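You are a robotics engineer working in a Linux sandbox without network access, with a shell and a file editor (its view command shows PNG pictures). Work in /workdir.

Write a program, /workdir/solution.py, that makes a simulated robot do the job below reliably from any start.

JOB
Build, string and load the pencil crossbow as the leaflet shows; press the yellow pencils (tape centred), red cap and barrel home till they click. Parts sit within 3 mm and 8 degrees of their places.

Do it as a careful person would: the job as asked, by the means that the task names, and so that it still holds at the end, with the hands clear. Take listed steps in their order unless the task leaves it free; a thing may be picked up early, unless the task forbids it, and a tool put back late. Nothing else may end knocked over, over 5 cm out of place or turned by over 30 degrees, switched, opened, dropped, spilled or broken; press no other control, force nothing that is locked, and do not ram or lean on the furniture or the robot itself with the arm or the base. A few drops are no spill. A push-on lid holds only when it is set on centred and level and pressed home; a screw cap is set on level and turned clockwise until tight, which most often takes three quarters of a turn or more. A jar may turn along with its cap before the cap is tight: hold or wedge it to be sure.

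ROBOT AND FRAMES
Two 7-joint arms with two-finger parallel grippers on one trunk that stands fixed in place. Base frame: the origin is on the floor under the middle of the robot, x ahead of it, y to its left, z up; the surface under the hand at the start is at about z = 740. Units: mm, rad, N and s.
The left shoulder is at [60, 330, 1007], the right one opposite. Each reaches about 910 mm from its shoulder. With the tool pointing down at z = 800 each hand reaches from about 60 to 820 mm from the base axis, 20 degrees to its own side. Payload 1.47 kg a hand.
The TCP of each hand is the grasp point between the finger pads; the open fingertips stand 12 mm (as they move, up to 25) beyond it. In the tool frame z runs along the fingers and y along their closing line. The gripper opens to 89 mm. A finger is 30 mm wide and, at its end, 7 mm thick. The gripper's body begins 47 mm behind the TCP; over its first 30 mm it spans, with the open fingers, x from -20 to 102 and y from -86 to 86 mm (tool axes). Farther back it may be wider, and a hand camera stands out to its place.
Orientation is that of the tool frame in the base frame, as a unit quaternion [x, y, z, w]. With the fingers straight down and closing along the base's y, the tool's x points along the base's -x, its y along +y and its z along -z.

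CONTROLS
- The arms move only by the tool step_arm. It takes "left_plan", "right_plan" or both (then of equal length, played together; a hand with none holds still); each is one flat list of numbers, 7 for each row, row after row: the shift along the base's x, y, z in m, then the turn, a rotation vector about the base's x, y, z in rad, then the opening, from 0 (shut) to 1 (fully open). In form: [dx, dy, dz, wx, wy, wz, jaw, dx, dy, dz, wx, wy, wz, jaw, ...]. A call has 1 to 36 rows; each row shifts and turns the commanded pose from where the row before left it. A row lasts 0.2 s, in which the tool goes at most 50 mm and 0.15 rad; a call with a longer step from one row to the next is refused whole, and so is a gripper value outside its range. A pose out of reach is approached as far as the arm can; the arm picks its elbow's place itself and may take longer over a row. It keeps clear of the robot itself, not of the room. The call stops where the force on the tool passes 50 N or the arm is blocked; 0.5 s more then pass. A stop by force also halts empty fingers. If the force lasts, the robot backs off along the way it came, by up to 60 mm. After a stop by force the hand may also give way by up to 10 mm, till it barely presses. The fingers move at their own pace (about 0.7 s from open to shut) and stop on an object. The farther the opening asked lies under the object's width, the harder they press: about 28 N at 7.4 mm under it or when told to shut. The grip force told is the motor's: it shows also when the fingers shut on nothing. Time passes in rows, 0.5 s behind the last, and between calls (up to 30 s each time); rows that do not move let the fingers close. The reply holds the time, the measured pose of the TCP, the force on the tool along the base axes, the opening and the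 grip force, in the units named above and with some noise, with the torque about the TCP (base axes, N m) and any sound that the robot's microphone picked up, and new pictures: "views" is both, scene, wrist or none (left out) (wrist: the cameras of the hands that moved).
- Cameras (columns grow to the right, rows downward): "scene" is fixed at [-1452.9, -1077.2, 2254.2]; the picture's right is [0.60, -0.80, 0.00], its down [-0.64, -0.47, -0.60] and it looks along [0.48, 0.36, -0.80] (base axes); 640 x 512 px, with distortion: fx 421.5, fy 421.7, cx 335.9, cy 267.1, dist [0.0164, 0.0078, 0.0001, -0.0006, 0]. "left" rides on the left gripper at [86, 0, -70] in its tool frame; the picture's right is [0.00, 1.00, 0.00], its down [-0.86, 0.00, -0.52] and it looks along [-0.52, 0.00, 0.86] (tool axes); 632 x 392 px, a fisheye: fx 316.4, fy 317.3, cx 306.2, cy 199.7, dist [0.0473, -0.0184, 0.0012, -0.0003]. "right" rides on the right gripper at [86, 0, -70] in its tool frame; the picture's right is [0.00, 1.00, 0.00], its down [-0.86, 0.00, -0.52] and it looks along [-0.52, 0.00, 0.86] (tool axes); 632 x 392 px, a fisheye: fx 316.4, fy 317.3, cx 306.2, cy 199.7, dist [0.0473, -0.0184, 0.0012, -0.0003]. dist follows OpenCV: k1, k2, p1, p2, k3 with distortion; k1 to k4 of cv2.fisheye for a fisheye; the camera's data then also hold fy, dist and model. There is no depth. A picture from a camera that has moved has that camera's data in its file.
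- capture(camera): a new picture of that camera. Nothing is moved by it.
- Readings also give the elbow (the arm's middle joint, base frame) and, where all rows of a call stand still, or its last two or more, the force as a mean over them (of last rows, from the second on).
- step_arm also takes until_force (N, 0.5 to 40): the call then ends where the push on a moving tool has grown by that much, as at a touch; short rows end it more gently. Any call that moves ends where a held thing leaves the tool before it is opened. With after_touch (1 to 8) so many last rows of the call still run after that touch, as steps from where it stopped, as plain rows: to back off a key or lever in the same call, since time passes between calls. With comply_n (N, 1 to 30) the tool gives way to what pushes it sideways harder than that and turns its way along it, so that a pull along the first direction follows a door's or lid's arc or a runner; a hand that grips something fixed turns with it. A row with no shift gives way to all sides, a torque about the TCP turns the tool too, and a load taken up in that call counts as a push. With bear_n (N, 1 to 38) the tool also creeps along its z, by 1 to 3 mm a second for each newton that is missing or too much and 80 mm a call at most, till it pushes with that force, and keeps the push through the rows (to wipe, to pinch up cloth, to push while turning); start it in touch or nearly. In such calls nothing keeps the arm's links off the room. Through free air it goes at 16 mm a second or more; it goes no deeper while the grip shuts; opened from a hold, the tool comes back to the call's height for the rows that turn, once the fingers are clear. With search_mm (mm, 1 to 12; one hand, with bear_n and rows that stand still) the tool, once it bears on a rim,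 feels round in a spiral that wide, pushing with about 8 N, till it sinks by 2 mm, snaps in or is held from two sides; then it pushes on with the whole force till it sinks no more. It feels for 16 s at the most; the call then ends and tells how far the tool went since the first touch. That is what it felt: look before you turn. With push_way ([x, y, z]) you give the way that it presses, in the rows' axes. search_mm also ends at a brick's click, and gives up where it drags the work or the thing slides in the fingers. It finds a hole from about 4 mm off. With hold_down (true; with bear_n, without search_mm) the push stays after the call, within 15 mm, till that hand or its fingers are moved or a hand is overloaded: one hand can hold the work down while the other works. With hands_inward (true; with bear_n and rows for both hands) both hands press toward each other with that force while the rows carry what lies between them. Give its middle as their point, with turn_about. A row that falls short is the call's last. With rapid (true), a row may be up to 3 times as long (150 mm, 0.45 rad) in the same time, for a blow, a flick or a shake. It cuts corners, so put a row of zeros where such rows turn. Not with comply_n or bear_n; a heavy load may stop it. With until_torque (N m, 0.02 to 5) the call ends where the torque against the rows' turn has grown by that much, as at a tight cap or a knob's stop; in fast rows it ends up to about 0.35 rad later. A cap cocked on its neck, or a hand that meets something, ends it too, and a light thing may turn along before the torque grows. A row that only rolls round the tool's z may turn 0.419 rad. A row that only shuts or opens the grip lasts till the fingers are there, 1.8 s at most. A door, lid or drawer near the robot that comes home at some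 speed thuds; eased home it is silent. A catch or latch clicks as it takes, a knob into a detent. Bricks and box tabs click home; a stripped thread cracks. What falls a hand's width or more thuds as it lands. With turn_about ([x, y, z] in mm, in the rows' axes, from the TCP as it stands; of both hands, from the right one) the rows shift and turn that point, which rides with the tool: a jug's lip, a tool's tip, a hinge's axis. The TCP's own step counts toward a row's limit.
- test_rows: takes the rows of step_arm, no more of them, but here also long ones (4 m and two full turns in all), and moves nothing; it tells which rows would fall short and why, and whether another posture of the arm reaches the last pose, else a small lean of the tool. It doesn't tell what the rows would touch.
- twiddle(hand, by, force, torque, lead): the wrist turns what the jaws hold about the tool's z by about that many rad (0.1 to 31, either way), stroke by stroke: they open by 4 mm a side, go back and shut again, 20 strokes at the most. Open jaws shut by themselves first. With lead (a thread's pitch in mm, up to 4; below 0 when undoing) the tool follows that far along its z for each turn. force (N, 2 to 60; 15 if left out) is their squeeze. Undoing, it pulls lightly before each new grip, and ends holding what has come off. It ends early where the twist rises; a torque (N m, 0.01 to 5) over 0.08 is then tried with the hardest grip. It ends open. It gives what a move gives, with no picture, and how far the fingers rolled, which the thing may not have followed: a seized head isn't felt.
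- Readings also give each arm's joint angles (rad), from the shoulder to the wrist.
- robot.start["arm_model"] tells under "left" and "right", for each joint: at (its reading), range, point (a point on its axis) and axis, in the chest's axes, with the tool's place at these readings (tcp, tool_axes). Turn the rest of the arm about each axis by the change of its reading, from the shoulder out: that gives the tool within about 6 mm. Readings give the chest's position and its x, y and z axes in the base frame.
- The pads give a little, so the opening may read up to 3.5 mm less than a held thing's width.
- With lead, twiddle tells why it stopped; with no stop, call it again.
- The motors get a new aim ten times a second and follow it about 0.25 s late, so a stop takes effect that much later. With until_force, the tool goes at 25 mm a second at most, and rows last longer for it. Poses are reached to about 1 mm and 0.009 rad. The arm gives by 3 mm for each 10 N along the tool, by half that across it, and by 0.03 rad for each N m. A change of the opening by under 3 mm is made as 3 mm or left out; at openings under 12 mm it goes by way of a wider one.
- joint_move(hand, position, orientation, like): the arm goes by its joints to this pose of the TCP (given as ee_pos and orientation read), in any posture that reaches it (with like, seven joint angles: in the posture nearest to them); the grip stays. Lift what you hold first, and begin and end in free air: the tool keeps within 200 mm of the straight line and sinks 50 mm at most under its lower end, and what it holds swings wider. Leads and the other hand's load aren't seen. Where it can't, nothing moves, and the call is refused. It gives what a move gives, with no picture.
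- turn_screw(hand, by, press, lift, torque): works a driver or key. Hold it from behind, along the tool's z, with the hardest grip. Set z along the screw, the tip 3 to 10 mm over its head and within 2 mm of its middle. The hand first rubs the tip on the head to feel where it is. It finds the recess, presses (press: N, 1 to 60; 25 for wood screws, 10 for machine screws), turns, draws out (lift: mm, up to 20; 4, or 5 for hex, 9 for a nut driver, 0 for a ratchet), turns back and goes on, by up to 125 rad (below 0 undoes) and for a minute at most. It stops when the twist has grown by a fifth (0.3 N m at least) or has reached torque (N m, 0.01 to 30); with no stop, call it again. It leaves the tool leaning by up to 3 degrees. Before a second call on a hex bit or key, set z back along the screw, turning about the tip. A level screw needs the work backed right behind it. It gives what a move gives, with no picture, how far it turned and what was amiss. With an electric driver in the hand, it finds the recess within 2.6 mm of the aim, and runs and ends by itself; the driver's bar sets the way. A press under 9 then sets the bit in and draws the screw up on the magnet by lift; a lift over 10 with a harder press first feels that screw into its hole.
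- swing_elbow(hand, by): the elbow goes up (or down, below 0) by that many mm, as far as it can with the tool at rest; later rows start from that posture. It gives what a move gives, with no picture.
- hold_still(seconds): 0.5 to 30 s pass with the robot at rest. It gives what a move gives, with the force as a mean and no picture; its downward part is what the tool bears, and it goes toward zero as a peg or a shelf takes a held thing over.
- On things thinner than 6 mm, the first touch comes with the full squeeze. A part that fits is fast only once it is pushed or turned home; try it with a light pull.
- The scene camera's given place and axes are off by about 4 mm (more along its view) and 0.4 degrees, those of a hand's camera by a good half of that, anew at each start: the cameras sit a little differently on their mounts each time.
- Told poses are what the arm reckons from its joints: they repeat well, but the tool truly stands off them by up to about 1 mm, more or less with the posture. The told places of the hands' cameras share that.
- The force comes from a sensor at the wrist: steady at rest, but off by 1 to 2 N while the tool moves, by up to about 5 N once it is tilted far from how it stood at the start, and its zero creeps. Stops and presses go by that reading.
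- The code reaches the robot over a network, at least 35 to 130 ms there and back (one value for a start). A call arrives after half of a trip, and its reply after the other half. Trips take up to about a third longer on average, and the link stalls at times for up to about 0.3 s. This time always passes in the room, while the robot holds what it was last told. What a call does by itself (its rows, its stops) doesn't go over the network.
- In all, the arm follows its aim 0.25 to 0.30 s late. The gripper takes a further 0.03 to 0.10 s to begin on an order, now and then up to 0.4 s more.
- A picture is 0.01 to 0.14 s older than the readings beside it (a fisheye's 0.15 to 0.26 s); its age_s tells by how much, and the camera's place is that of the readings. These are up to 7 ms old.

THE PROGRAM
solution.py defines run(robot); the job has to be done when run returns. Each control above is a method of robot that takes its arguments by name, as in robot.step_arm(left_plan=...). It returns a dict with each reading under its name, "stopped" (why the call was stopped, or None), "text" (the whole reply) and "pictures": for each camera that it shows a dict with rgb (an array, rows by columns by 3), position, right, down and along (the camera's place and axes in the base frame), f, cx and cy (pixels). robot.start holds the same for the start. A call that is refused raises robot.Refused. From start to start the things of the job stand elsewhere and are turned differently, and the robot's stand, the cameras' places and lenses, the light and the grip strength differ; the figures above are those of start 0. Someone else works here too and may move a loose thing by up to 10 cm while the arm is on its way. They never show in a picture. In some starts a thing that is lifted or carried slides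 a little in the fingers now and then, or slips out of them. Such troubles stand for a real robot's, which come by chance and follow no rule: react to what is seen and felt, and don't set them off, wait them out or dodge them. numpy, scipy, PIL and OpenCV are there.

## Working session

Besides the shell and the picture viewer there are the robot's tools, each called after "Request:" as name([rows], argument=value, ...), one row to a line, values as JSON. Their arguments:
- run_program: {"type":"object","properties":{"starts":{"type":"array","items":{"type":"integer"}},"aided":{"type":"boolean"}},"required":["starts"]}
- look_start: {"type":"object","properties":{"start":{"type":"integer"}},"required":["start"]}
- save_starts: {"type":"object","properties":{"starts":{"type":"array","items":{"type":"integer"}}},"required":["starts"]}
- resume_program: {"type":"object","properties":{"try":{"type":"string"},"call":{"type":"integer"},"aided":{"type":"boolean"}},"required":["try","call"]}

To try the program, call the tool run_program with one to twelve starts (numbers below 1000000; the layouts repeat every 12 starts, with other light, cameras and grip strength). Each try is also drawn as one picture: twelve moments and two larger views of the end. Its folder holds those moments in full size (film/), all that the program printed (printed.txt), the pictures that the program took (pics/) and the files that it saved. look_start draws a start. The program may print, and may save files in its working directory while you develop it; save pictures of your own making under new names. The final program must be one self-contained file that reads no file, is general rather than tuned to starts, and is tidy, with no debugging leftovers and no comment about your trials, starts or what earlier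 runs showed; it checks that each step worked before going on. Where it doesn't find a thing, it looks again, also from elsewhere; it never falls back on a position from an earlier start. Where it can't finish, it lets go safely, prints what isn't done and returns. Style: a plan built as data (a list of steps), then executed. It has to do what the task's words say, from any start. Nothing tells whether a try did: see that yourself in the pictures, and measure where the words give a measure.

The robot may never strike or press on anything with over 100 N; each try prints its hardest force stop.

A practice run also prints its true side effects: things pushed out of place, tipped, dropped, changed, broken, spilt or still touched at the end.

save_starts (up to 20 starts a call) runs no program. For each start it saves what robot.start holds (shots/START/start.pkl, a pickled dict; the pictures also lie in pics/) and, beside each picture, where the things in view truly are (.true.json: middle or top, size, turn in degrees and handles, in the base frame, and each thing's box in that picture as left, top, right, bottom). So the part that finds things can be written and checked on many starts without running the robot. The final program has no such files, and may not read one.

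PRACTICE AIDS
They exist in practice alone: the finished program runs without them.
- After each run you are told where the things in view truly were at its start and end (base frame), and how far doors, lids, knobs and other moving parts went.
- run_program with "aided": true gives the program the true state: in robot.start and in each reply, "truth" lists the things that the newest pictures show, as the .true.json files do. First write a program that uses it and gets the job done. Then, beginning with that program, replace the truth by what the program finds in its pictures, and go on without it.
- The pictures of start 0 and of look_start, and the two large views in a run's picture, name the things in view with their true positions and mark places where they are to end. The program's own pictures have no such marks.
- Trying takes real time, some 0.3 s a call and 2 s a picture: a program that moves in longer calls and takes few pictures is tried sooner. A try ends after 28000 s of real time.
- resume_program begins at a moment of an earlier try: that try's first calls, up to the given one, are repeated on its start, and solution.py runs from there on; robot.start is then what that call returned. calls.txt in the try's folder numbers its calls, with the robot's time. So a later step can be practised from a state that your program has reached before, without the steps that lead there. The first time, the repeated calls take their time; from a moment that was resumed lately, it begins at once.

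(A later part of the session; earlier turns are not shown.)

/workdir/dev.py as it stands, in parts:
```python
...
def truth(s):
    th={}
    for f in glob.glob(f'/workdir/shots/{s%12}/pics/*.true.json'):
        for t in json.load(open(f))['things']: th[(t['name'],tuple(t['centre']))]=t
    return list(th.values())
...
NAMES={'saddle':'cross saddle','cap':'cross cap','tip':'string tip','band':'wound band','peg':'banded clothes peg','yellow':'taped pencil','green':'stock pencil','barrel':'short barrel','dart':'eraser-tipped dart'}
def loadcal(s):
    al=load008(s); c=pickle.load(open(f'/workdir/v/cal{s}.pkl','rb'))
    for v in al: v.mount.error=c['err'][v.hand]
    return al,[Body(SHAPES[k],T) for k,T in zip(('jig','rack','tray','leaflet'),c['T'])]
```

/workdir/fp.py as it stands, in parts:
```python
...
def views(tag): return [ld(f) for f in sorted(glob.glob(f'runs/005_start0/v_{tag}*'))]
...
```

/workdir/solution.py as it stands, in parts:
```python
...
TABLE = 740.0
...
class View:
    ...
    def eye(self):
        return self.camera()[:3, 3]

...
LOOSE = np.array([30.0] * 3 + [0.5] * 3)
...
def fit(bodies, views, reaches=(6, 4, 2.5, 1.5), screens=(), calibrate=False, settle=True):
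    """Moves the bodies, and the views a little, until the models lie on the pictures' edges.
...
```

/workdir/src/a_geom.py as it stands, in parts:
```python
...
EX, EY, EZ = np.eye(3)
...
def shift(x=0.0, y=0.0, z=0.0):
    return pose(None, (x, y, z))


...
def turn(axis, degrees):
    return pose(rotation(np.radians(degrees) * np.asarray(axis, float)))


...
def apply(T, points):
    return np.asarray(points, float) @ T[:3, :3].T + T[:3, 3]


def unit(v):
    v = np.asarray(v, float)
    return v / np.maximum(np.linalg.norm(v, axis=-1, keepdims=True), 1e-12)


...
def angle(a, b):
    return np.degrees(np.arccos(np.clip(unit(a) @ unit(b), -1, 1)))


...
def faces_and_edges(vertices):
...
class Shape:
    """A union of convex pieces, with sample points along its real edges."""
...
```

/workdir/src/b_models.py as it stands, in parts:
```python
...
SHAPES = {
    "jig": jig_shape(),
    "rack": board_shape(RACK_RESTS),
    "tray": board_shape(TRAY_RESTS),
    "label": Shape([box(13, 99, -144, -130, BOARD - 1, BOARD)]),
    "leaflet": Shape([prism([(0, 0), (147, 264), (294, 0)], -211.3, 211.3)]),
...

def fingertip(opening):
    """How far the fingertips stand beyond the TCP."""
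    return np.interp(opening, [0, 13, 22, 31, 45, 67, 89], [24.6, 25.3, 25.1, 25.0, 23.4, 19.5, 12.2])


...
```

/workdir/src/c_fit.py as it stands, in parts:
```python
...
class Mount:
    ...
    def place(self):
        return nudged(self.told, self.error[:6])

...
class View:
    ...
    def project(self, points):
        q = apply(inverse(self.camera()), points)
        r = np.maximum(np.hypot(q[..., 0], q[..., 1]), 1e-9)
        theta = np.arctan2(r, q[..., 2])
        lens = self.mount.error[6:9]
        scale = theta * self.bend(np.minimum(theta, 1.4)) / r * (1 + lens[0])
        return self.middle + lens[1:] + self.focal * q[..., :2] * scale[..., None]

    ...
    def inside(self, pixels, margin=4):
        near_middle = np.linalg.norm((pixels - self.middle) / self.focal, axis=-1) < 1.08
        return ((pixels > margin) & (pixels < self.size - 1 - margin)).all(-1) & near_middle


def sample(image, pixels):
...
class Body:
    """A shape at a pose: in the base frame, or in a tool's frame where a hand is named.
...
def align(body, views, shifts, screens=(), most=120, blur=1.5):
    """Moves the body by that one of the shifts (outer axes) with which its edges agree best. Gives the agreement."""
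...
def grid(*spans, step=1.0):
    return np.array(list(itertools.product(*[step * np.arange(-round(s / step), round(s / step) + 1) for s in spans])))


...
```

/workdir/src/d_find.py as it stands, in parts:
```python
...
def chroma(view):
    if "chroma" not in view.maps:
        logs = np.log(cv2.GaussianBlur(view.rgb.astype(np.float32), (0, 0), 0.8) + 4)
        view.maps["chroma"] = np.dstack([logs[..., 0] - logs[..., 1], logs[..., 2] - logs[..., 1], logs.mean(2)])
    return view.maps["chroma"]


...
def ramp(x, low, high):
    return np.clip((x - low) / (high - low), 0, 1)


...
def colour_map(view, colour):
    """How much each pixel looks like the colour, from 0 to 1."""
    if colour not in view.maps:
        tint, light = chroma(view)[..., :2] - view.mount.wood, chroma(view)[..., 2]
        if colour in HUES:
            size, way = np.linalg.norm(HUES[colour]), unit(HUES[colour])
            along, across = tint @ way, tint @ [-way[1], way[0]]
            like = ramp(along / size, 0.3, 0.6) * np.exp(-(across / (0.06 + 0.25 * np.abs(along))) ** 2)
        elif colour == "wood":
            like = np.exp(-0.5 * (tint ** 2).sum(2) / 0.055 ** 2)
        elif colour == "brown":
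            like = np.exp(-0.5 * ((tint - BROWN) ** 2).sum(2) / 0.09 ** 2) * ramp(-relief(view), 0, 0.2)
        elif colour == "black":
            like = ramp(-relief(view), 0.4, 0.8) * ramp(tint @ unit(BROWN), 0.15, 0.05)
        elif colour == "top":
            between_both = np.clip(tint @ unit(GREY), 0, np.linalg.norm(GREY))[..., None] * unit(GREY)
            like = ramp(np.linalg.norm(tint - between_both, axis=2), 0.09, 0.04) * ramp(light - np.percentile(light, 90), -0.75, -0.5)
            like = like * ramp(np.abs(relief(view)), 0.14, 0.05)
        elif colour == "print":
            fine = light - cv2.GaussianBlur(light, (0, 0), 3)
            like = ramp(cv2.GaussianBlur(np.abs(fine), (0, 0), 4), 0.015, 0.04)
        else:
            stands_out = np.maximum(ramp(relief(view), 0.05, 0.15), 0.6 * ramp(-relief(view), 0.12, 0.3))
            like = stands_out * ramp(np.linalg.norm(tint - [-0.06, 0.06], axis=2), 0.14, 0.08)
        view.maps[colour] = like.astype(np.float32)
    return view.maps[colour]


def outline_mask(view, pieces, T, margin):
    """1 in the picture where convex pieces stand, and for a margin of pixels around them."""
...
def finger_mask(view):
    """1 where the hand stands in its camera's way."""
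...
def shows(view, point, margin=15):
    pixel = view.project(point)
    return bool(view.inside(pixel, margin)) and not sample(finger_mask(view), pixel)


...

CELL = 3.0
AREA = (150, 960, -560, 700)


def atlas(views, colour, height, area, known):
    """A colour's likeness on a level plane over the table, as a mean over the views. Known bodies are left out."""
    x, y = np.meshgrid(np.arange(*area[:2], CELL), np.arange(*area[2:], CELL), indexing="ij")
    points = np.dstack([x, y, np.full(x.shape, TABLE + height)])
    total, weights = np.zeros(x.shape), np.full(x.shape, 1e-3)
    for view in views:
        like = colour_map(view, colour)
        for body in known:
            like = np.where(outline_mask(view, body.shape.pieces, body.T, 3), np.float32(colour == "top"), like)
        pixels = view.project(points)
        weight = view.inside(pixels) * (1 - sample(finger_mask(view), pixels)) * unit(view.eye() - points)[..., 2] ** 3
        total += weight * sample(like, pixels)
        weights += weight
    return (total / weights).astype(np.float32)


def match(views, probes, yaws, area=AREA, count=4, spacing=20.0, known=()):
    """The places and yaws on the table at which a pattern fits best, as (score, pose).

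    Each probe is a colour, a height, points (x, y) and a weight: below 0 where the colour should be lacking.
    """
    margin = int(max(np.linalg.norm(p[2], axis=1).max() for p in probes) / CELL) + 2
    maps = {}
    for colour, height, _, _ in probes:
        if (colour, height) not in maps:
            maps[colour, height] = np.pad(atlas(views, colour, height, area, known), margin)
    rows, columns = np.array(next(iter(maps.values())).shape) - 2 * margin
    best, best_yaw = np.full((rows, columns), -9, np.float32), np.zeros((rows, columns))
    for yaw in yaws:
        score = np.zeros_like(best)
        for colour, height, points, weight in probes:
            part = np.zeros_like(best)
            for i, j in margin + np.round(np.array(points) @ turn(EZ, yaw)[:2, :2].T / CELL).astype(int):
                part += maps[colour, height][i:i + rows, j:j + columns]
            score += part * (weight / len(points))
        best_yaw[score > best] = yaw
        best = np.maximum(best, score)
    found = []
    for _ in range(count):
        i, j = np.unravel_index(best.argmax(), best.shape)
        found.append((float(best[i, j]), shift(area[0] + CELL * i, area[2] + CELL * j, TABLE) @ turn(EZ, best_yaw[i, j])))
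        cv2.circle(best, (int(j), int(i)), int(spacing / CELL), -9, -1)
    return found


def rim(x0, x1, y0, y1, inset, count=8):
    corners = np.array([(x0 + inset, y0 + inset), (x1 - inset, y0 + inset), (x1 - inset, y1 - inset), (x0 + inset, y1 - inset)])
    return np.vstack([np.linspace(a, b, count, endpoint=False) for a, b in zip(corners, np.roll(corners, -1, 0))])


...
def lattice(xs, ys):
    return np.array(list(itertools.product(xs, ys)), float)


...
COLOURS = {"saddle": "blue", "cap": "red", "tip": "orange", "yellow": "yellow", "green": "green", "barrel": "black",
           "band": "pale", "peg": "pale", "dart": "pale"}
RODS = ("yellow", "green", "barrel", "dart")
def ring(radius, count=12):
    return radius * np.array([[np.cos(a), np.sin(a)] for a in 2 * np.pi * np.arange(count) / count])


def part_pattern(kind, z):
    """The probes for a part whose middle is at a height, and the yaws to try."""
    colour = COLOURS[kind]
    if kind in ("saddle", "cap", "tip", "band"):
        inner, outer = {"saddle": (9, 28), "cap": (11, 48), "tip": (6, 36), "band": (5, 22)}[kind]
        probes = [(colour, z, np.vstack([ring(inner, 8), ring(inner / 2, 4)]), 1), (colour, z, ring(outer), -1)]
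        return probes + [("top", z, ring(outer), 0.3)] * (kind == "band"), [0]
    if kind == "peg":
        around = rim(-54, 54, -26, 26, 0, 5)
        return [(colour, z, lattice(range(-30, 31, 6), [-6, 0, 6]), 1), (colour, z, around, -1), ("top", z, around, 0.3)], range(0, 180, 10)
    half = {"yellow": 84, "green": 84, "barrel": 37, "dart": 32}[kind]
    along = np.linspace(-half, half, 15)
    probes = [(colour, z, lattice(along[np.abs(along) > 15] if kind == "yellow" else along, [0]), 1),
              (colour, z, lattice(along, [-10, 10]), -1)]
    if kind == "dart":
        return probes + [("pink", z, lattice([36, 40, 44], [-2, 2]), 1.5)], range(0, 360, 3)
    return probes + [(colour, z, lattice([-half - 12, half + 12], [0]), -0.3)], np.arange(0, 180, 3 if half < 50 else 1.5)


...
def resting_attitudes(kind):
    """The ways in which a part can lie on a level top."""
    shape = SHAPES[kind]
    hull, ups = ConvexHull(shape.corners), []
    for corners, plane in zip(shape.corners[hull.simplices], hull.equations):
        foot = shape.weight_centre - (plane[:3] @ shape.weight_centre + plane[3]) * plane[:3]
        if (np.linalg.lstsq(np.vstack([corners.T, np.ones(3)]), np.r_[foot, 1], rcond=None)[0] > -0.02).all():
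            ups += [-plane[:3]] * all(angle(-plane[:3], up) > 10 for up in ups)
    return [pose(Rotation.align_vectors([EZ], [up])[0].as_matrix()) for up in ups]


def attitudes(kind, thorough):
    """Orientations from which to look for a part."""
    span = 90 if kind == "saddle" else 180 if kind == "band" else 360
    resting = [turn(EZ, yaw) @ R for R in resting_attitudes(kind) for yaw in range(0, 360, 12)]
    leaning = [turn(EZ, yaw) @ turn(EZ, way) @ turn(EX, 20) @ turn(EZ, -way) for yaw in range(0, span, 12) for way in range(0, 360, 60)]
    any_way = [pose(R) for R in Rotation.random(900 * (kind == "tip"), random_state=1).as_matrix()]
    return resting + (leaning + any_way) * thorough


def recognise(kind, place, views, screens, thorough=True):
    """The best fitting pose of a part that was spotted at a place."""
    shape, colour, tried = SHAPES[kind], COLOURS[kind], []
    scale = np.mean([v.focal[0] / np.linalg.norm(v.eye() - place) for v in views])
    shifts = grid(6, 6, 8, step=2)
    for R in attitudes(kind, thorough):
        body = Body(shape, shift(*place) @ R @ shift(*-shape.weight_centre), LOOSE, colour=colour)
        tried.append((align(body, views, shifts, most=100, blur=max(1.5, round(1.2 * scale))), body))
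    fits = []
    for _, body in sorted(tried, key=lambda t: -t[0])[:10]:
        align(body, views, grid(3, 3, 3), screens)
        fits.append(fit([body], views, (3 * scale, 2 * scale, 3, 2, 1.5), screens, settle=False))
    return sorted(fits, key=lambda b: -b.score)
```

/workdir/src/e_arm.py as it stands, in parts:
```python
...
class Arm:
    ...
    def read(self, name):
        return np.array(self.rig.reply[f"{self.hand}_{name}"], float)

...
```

View /workdir/v/a.png

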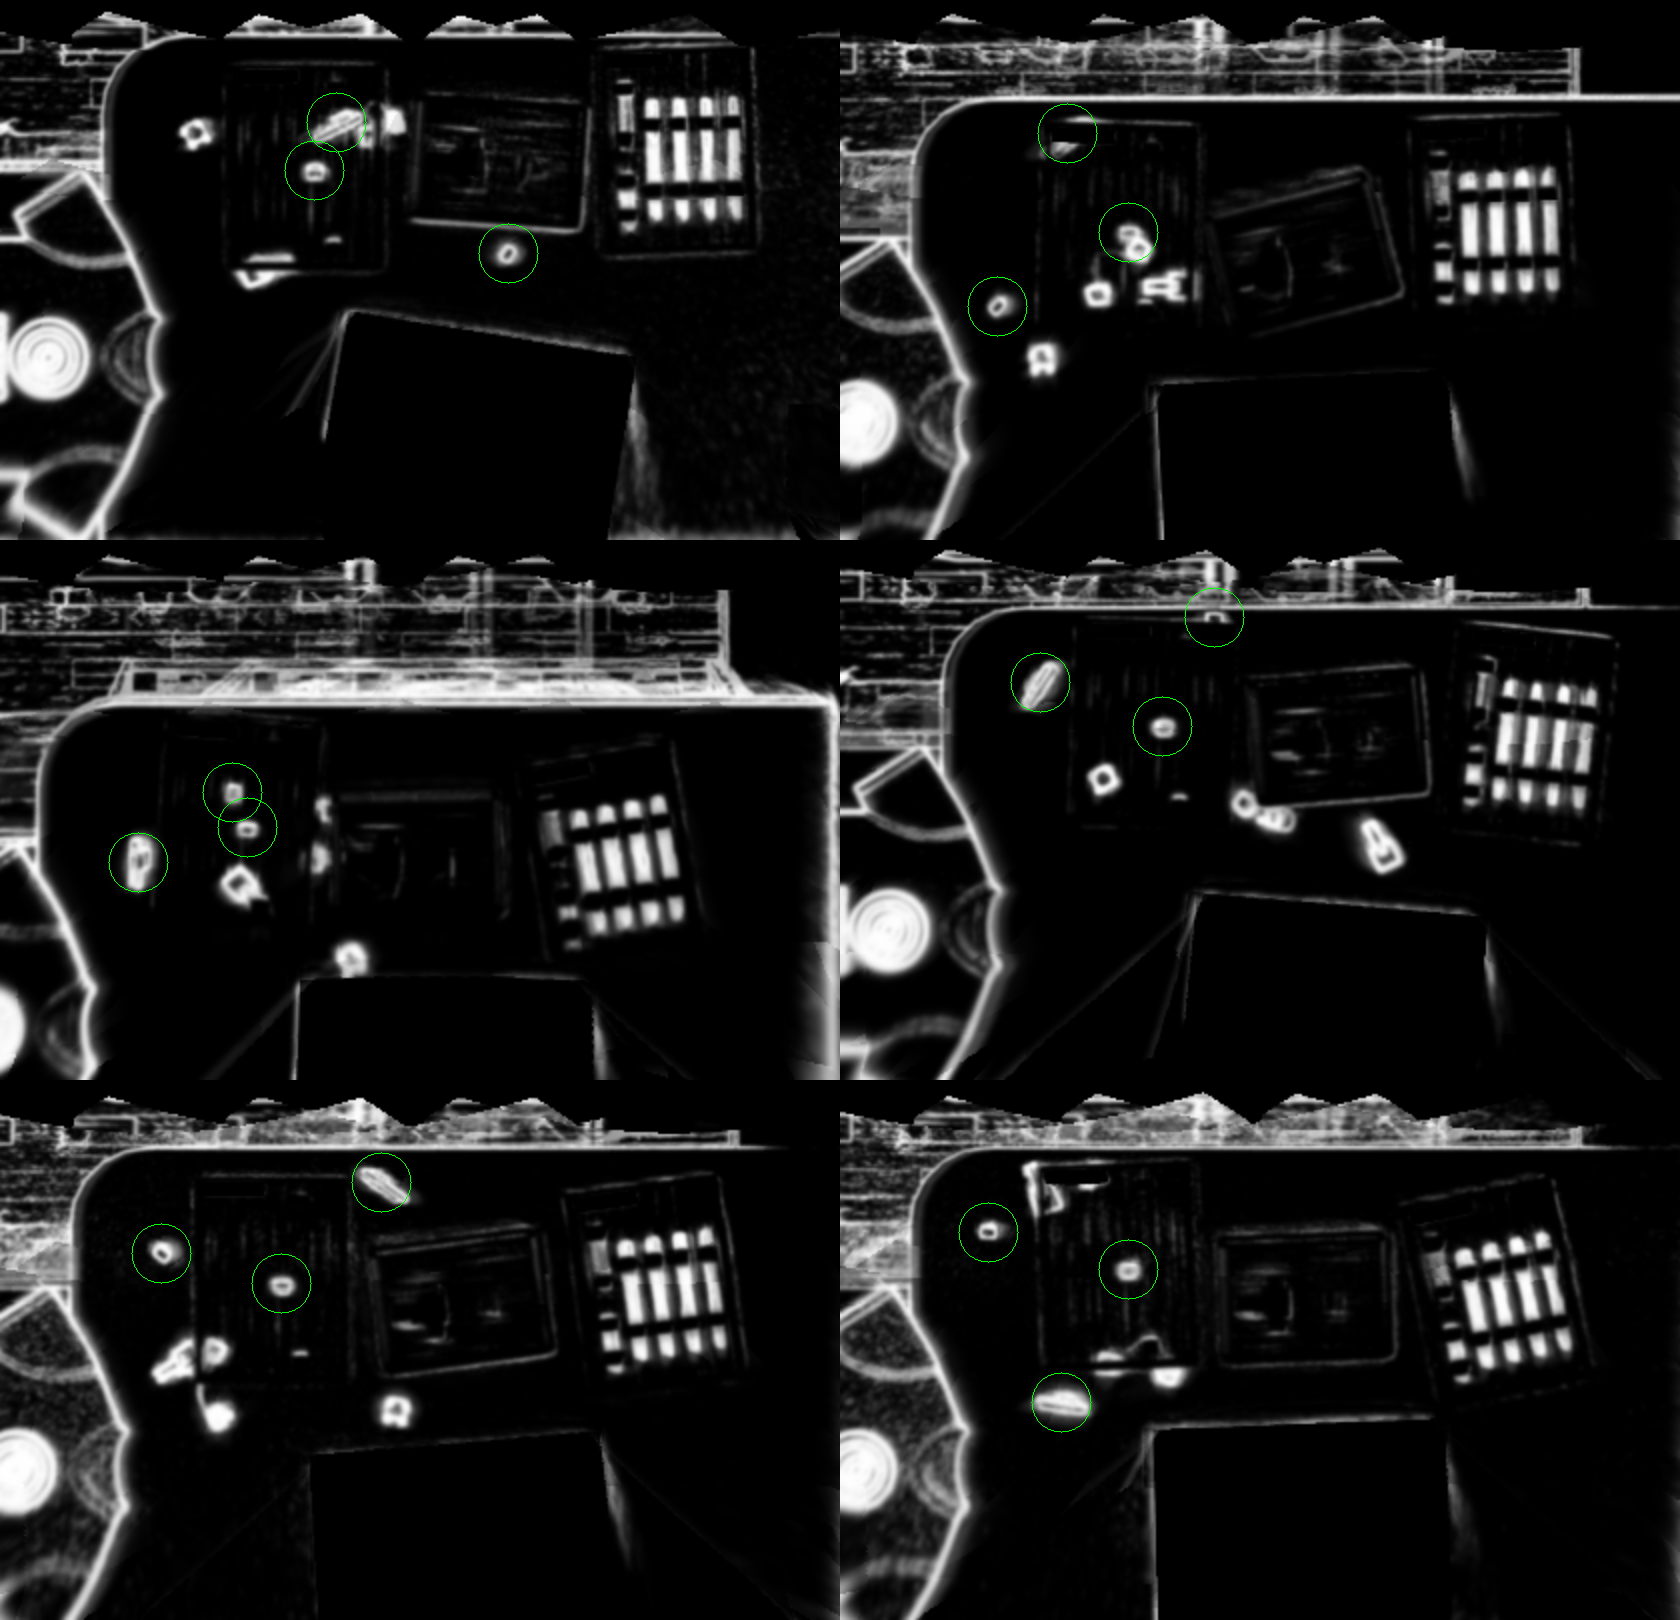

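```bash
cd /workdir && python - <<'E'
s=open('src/d_find.py').read()
a=s.index('        elif colour == "top":'); b=s.index('        elif colour == "print":')
s=s[:a]+'''        elif colour == "rough":
            gx, gy = (cv2.Sobel(chroma(view) * np.float32([1.5, 1.5, 1]), -1, *d, scale=0.125) for d in ((1, 0), (0, 1)))
            power = (gx * gx + gy * gy).sum(2)
            weight = ramp(np.sqrt(power), 0.018, 0.04) / (power + 1e-9)
            full, a, b = (cv2.GaussianBlur(weight * m.sum(2), (0, 0), 5) for m in (gx * gx + gy * gy, gx * gx - gy * gy, 2 * gx * gy))
            vivid = cv2.dilate(ramp(np.linalg.norm(tint - [-0.05, 0.05], axis=2), 0.2, 0.35), np.ones((7, 7)))
            like = ramp(full - np.hypot(a, b), 0.03, 0.4) * (1 - vivid)
'''+s[b:]
s=s.replace('''like = np.where(outline_mask(view, body.shape.pieces, body.T, 3), np.float32(colour == "top"), like)''','''like = like * (1 - 0.7 * outline_mask(view, body.shape.pieces, body.T, 4).astype(np.float32))''')
s=s.replace('''"band": "pale", "peg": "pale", "dart"''','''"band": "rough", "peg": "rough", "dart"''')
a=s.index('    if kind in ("saddle", "cap", "tip", "band"):'); b=s.index('    half = {"yellow"')
s=s[:a]+'''    if kind not in RODS:
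        inner, outer = {"saddle": (9, 28), "cap": (11, 48), "tip": (6, 36), "band": (7, 28), "peg": (9, 50)}[kind]
        return [(colour, z, np.vstack([ring(inner, 8), ring(inner / 2, 4)]), 1), (colour, z, ring(outer), -1)], [0]
'''+s[b:]
a=s.index('def recognise(')
s=s[:a]+'''def recognise(kind, place, views, screens, thorough=True):
    """The best fitting pose of a part that was spotted at a place."""
    shape, colour, tried = SHAPES[kind], COLOURS[kind], []
    scale = np.mean([v.focal[0] / np.linalg.norm(v.eye() - place) for v in views])
    shifts = grid(*{"peg": (22, 8, 8), "cap": (10, 6, 6)}.get(kind, (6, 6, 6)), step=2)
    for R in attitudes(kind, thorough):
        body = Body(shape, shift(*place) @ R @ shift(*-shape.weight_centre), LOOSE, colour=colour)
        tried.append((align(body, views, apply(R, shifts), most=100, blur=max(1.5, round(1.2 * scale))), body))
    fits = []
    for _, body in sorted(tried, key=lambda t: -t[0])[:10 if thorough else 3]:
        align(body, views, grid(3, 3, 3), screens)
        fits.append(fit([body], views, (3 * scale, 2 * scale, 3, 2, 1.5), screens, settle=False))
        body.merit = align(body, views, np.zeros((1, 3)), screens, most=None, blur=0.8)
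    return sorted(fits, key=lambda b: -b.merit)
'''
s=s.replace('''    resting = [turn(EZ, yaw) @ R for R in resting_attitudes(kind) for yaw in range(0, 360, 12)]
''','''    resting = [turn(EZ, yaw) @ R for R in resting_attitudes(kind) for yaw in range(0, span if R[2, 2] > 0.9 else 360, 12)]
''')
s=s.replace('''            ups += [-plane[:3]] * all(angle(-plane[:3], up) > 10 for up in ups)''','''            ups += [-plane[:3]] * all(angle(-plane[:3], S[:3, :3] @ up) > 10 for up in ups for S in SYMMETRIES[kind])''')
open('src/d_find.py','w').write(s)
s=open('src/b_models.py').read()
s=s.replace('''def fingertip(opening):''','''SYMMETRIES = {kind: [np.eye(4)] for kind in SHAPES}
SYMMETRIES["saddle"] = [turn(EZ, a) for a in (0, 90, 180, 270)]
SYMMETRIES["band"] = [np.eye(4)] + [turn(axis, 180) for axis in (EX, EY, EZ)]
SYMMETRIES["yellow"] = SYMMETRIES["green"] = SYMMETRIES["barrel"] = [np.eye(4), turn(EZ, 180)]


def fingertip(opening):''').replace("}\n\n\nSYMMETRIES","}\nSYMMETRIES")
open('src/b_models.py','w').write(s)
E
cat > t3.py <<'E'
from dev import *
for s in map(int,sys.argv[1:]):
    al,F=loadcal(s); vs=[v for v in al if v.tag=='survey']; t0=time.time()
    known=[F[3],Body(SHAPES['label'],F[1].T),Body(SHAPES['label'],F[2].T)]+[Body(Shape(b.shape.pieces[1:]),b.T) for b in F[:3]]
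    for k,n in (('yellow',2),('barrel',1),('dart',1)):
        pr,yaws=part_pattern(k,25)
        for sc,T in match(vs,pr,yaws,count=n,spacing=32,known=known[:1]): known.append(Body(SHAPES[k],T@shift(31.5*(k=='dart'),0,25)))
    front=min(apply(b.T,b.shape.corners)[:,0].min() for b in F[:3])
    for k in ('peg','band'):
        out=''
        tt=np.array([t['centre'] for t in truth(s) if t['name']==NAMES[k]])
        pr,yaws=part_pattern(k,17)
        m=match(vs,pr,yaws,area=(front-35,)+AREA[1:],count=8,known=known,spacing=24 if k=='band' else 32)
        res=[]
        for sc,T in m:
            P=T[:3,3]+[0,0,5+SHAPES[k].weight_centre[2]+6]
            near=sorted([v for v in vs if shows(v,P)],key=lambda v:np.linalg.norm(v.eye()-P))[:3]
            if not near: continue
            b=recognise(k,P,near,F,False)[0]; res.append(b)
            d=np.linalg.norm(tt[:,:2]-T[:2,3],axis=1).min()
            out+=f' {sc:.2f}/{b.merit:.2f}'+(f'[{d:.0f},{np.linalg.norm(tt-apply(b.T,b.shape.centre),axis=1).min():.0f}]' if d<28 else f'({T[0,3]:.0f},{T[1,3]:.0f})')
        if k=='peg': known.append(max(res,key=lambda b:b.merit))
        print(s,k,out,round(time.time()-t0,1),flush=True)
E
export OMP_NUM_THREADS=1; python t3.py 0 1 2 3 4 5 > v/o1 & python t3.py 6 7 8 9 10 11 > v/o2; wait; cat v/o1 v/o2
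```

```text
0 peg  0.95/0.29(195,-14) 0.81/0.13(408,-92) 0.81/0.18(951,-407) 0.78/0.09(528,199) 0.77/0.22[24,3] 0.76/0.16(393,-416) 0.73/0.19(342,-548) 0.72/0.21(228,-464) 9.2
0 band  0.88/0.27(342,-548) 0.86/0.24(954,-407) 0.85/0.25[1,3] 0.75/0.33(192,-182) 0.71/0.14(393,-554) 0.68/0.28[5,2] 0.68/0.16(399,-413) 10.6
1 peg  0.82/0.13[26,16] 0.80/0.08(637,40) 0.73/0.21(427,-32) 0.70/0.22[25,2] 0.69/0.16(508,-191) 0.61/0.12(406,-512) 0.60/0.16(508,-512) 0.56/0.21(430,202) 13.9
1 band  0.81/0.18(427,-32) 0.76/0.27[7,2] 0.76/0.29[3,2] 0.68/0.19(508,-506) 0.60/0.32(430,205) 0.54/0.00(601,-35) 0.54/0.21(379,-503) 0.51/0.17(463,-509) 16.3
2 peg  0.89/0.14(457,-233) 0.86/0.23[27,4] 0.82/0.22[7,4] 0.68/0.16(427,-554) 0.67/0.19(382,-74) 0.64/0.15(370,-554) 0.64/0.14(307,-101) 0.62/0.12(478,-296) 12.0
2 band  0.86/0.27[3,3] 0.77/0.18(370,-554) 0.75/0.22(382,-74) 0.73/0.18(427,-554) 0.67/0.34[7,4] 0.67/0.25(454,-554) 0.67/0.30(391,163) 0.66/0.30(400,-554) 14.0
3 peg  0.85/0.08(498,-131) 0.81/0.23(372,-242) 0.79/0.10(606,-323) 0.76/0.17(330,-194) 0.63/0.09(408,-539) 0.56/0.15(474,-5) 0.55/0.16(420,223) 0.55/0.15(384,-455) 13.7
3 band  0.84/0.31[4,1] 0.80/0.24[8,3] 0.75/0.24(369,-554) 0.63/0.29(477,-5) 0.57/0.20(507,-461) 0.57/0.15(420,226) 0.54/0.18(378,-452) 0.53/0.27(345,-32) 16.0
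4 peg  0.85/0.14(438,-167) 0.72/0.21[22,1] 0.71/0.16(369,262) 0.70/0.14(528,10) 0.69/0.15(246,-461) 0.68/0.10(303,217) 0.56/0.19(351,25) 0.53/0.20(357,-554) 12.3
4 band  0.83/0.27[3,3] 0.78/0.27(243,-461) 0.77/0.25(357,-554) 0.74/0.21(369,262) 0.72/0.14(525,10) 0.69/0.30[8,3] 0.68/0.19(243,532) 0.65/0.24(351,22) 14.5
5 peg  0.92/0.21[23,4] 0.79/0.16(600,-512) 0.76/0.17(393,673) 0.70/0.13(582,-188) 0.70/0.09(522,-212) 0.67/0.21[8,4] 0.55/0.17(621,-65) 0.52/0.23(537,181) 13.1
5 band  0.83/0.23(396,673) 0.78/0.24[1,5] 0.76/0.17(594,-509) 0.74/0.29[6,4] 0.74/0.13(603,-350) 0.60/0.13(726,-107) 0.58/0.11(459,433) 0.56/0.17(624,-62) 15.3
6 peg  0.86/0.13(435,-176) 0.82/0.21[11,2] 0.75/0.09(354,76) 0.70/0.13(246,-473) 0.60/0.18(387,-509) 0.60/0.15(453,-512) 0.56/0.13(246,523) 0.53/0.18(399,211) 11.4
6 band  0.85/0.24[3,2] 0.84/0.24(246,-473) 0.76/0.28[3,2] 0.68/0.24(396,-26) 0.67/0.18(246,520) 0.64/0.12(450,-509) 0.60/0.13(399,-77) 0.56/0.24(633,274) 13.7
7 peg  0.84/0.16(428,-80) 0.74/0.19(353,-548) 0.72/0.16(338,-245) 0.69/0.18(269,13) 0.61/0.15(350,295) 0.59/0.27(392,-278) 0.58/0.19(368,61) 0.55/0.24(521,310) 12.4
7 band  0.90/0.26(353,-548) 0.84/0.28[4,2] 0.71/0.26(368,61) 0.69/0.32(350,295) 0.66/0.31(521,313) 0.64/0.30[12,3] 0.61/0.29[12,3] 0.57/0.20(245,547) 14.6
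8 peg  0.83/0.12(553,82) 0.82/0.14(397,-245) 0.75/0.19(949,-545) 0.74/0.22[26,2] 0.74/0.19(394,-554) 0.71/0.15(328,-197) 0.71/0.24(196,-56) 0.62/0.27(199,-26) 10.0
8 band  0.86/0.16(394,-554) 0.85/0.25[5,3] 0.83/0.19(952,-548) 0.76/0.29[6,4] 0.74/0.23(328,-197) 0.69/0.04(496,145) 0.66/0.16(268,-173) 12.0
9 peg  0.85/0.06(407,-314) 0.83/0.13(458,-140) 0.79/0.25[24,2] 0.79/0.12(596,-260) 0.72/0.20(413,1) 0.69/0.07(392,-542) 0.60/0.15(383,232) 0.59/0.15(326,43) 13.6
9 band  0.79/0.14(596,-260) 0.79/0.26[2,2] 0.77/0.26[9,1] 0.76/0.21(413,1) 0.65/0.20(383,235) 0.57/0.22(584,22) 0.56/0.10(425,-548) 0.56/0.21(356,-554) 15.8
10 peg  0.89/0.14(434,-125) 0.86/0.09(374,-338) 0.79/0.23(635,-200) 0.76/0.24[8,2] 0.68/0.11(386,-542) 0.68/0.17(395,13) 0.66/0.15(248,-467) 0.65/0.12(416,-551) 10.7
10 band  0.85/0.24[5,2] 0.83/0.26[0,2] 0.77/0.27(245,-470) 0.74/0.26(395,13) 0.64/0.18(245,538) 0.63/0.32(386,250) 0.59/0.10(422,-548) 0.58/0.13(572,-134) 12.8
11 peg  0.85/0.22[3,2] 0.82/0.17(388,-512) 0.79/0.23(196,-35) 0.75/0.11(400,-200) 0.70/0.14(949,-506) 0.67/0.22(304,-311) 0.67/0.29(199,-5) 8.5
11 band  0.79/0.21(331,-308) 0.78/0.19[4,2] 0.75/0.25(397,-554) 0.73/0.24(307,-311) 0.73/0.16(391,-509) 0.73/0.19(952,-506) 0.66/0.50(502,-44) 10.2
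```

```bash
cd /workdir && python - <<'E'
s=open('src/d_find.py').read()
a=s.index('        elif colour == "rough":'); b=s.index('        elif colour == "print":')
s=s[:a]+'''        elif colour == "rough":
            slope = np.sqrt(sum(cv2.Sobel(chroma(view) * np.float32([1.5, 1.5, 1]), -1, *d, scale=0.125) ** 2 for d in ((1, 0), (0, 1))).sum(2))
            vivid = cv2.dilate(ramp(np.linalg.norm(tint - [-0.05, 0.05], axis=2), 0.2, 0.35), np.ones((7, 7)))
            like = ramp(slope, 0.018, 0.04) * (1 - vivid)
'''+s[b:]
a=s.index('def atlas('); b=s.index('def match(')
s=s[:a]+'''def unexplained(view, colour, known):
    """A colour's likeness, less what known bodies account for. Of a board, these are its edges and its rests."""
    mask = np.zeros(view.rgb.shape[:2], np.uint8)
    for body in known:
        board = any(body.shape is SHAPES[kind] for kind in BOARDS)
        mask |= outline_mask(view, body.shape.pieces[board:], body.T, 4)
        if board:
            slab = body.shape.pieces[0]
            for a, b, _, _ in faces_and_edges(slab)[1]:
                line = view.project(apply(body.T, np.linspace(slab[a], slab[b], 16)))
                cv2.polylines(mask, [np.clip(line, -2000, 2000).round().astype(np.int32)], False, 1, 6)
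    return cv2.GaussianBlur(colour_map(view, colour) * (1 - np.float32(0.8) * mask), (0, 0), 2 if colour == "rough" else 0.3)


def atlas(views, colour, height, area, known):
    """A colour's likeness on a level plane over the table, as a mean over the views."""
    x, y = np.meshgrid(np.arange(*area[:2], CELL), np.arange(*area[2:], CELL), indexing="ij")
    points = np.dstack([x, y, np.full(x.shape, TABLE + height)])
    total, weights = np.zeros(x.shape), np.full(x.shape, 1e-3)
    for view in views:
        pixels = view.project(points)
        weight = view.inside(pixels) * (1 - sample(finger_mask(view), pixels)) * unit(view.eye() - points)[..., 2] ** 3
        total += weight * sample(unexplained(view, colour, known), pixels)
        weights += weight
    return (total / weights).astype(np.float32)


'''+s[b:]
s=s.replace('CELL = 3.0\n','CELL = 3.0\nBOARDS = ("jig", "rack", "tray")\n')
a=s.index('    if kind not in RODS:'); b=s.index('    half = {"yellow"')
s=s[:a]+'''    if kind == "peg":
        return [(colour, z, lattice(range(-33, 34, 6), [-6, 0, 6]), 1), (colour, z, rim(-54, 54, -28, 28, 0, 5), -0.5)], range(0, 180, 10)
    if kind not in RODS:
        inner, outer = {"saddle": (9, 28), "cap": (11, 48), "tip": (6, 36), "band": (10, 26)}[kind]
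        return [(colour, z, np.vstack([ring(inner, 8), ring(inner / 2, 4)]), 1), (colour, z, ring(outer), -1)], [0]
'''+s[b:]
s=s.replace('''{"peg": (22, 8, 8),''','''{"peg": (14, 8, 8),''')
s=s.replace("@ R @ shift(*-shape.weight_centre), LOOSE","@ R @ shift(*-(shape.centre if kind == 'peg' else shape.weight_centre)), LOOSE")
open('src/d_find.py','w').write(s)
s=open('t3.py').read()
s=s.replace("+[Body(Shape(b.shape.pieces[1:]),b.T) for b in F[:3]]","+F[:3]")
s=s.replace("    front=min(apply(b.T,b.shape.corners)[:,0].min() for b in F[:3])","    C=np.vstack([apply(b.T,b.shape.corners) for b in F[:3]]); area=(C[:,0].min()-15,C[:,0].max()+200,C[:,1].min()-130,C[:,1].max()+30)")
s=s.replace("area=(front-35,)+AREA[1:],count=8","area=area,count=5")
open('t3.py','w').write(s)
E
export OMP_NUM_THREADS=1; python t3.py 0 1 2 3 4 5 > v/o1 & python t3.py 6 7 8 9 10 11 > v/o2; wait; cat v/o1 v/o2
```

```text
0 peg  0.71/0.22[3,3] 0.51/0.14(326,-26) 0.44/0.14(347,-83) 0.39/0.07(518,205) 0.37/0.09(383,-86) 9.2
0 band  0.66/0.25[4,3] 0.58/0.28[3,2] 0.50/0.28(212,-335) 0.27/0.15(491,271) 0.27/0.27(212,448) 10.8
1 peg  0.82/0.20[2,2] 0.48/0.13(459,-162) 0.44/0.12(408,-198) 0.34/0.08(486,-177) 0.33/0.12(633,42) 9.5
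1 band  0.64/0.29[2,2] 0.60/0.27[5,2] 0.22/0.18(417,-15) 0.22/0.12(420,87) 0.22/0.25(417,12) 11.8
2 peg  0.80/0.23[7,4] 0.45/0.11(480,-295) 0.39/0.11(618,-337) 0.39/0.16(534,-325) 0.38/0.14(456,-238) 9.2
2 band  0.73/0.27[3,3] 0.62/0.33[4,4] 0.31/0.13(630,-298) 0.29/0.10(621,-358) 0.27/0.20(360,-412) 11.3
3 peg  0.36/0.16(332,-186) 0.35/0.06(608,-324) 0.34/0.23[6,2] 0.34/0.08(497,-126) 0.34/0.18[28,8] 9.8
3 band  0.61/0.31[2,1] 0.60/0.25[6,3] 0.25/0.15(416,189) 0.22/0.16(335,-174) 0.21/0.12(788,360) 12.2
4 peg  0.70/0.22[9,1] 0.45/0.17[22,19] 0.40/0.19(752,380) 0.39/0.14(437,-166) 0.37/0.12(374,-250) 8.4
4 band  0.71/0.27[3,3] 0.53/0.30[3,3] 0.47/0.11(764,380) 0.30/0.17(266,-403) 0.27/0.09(425,-25) 10.6
5 peg  0.76/0.21[5,4] 0.47/0.11(605,-342) 0.44/0.12[28,17] 0.43/0.08(548,-204) 0.35/0.15[26,41] 8.9
5 band  0.67/0.25[3,5] 0.66/0.29[4,4] 0.43/0.19(413,-447) 0.26/0.04(899,339) 0.24/0.14(935,342) 10.7
6 peg  0.72/0.21[4,2] 0.48/0.11(527,-187) 0.40/0.12(509,-247) 0.37/0.13(434,-181) 0.34/0.13(371,65) 9.3
6 band  0.69/0.24[2,2] 0.55/0.28[4,2] 0.31/0.16(389,185) 0.27/0.16(647,-313) 0.24/0.12(365,-208) 11.5
7 peg  0.73/0.27[8,2] 0.51/0.15[25,19] 0.39/0.15(394,-282) 0.37/0.16(427,-78) 0.36/0.16(265,-12) 7.7
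7 band  0.69/0.28[2,2] 0.45/0.35[4,1] 0.31/0.18(790,414) 0.31/0.15(577,108) 0.26/0.00(472,108) 9.9
8 peg  0.75/0.22[3,2] 0.48/0.15(321,-197) 0.45/0.15(264,-173) 0.40/0.09(552,85) 0.39/0.14(396,-251) 9.4
8 band  0.71/0.25[2,3] 0.61/0.29[2,4] 0.25/0.13(483,-26) 0.24/0.20(321,-188) 11.2
9 peg  0.71/0.24[8,2] 0.50/0.18[24,15] 0.46/0.07(403,-307) 0.39/0.15(325,44) 0.37/0.14(457,-142) 9.1
9 band  0.66/0.26[3,2] 0.65/0.26[4,1] 0.28/0.12(517,50) 0.28/0.10(625,-259) 0.27/0.07(649,-208) 11.2
10 peg  0.80/0.24[8,2] 0.55/0.14[25,28] 0.46/0.14(634,-192) 0.40/0.14(433,-129) 0.36/0.07(373,-330) 9.0
10 band  0.69/0.26[2,2] 0.65/0.24[5,2] 0.26/0.18(379,222) 0.26/0.26(379,153) 0.26/0.10(499,54) 11.1
11 peg  0.45/0.22[3,2] 0.34/0.12(261,42) 0.34/0.15(510,132) 0.33/0.11(402,-192) 0.33/0.15(510,99) 8.5
11 band  0.61/0.19[2,2] 0.55/0.32[3,3] 0.25/0.22(510,147) 0.24/0.23(507,99) 0.23/0.19(510,-18) 10.6
```

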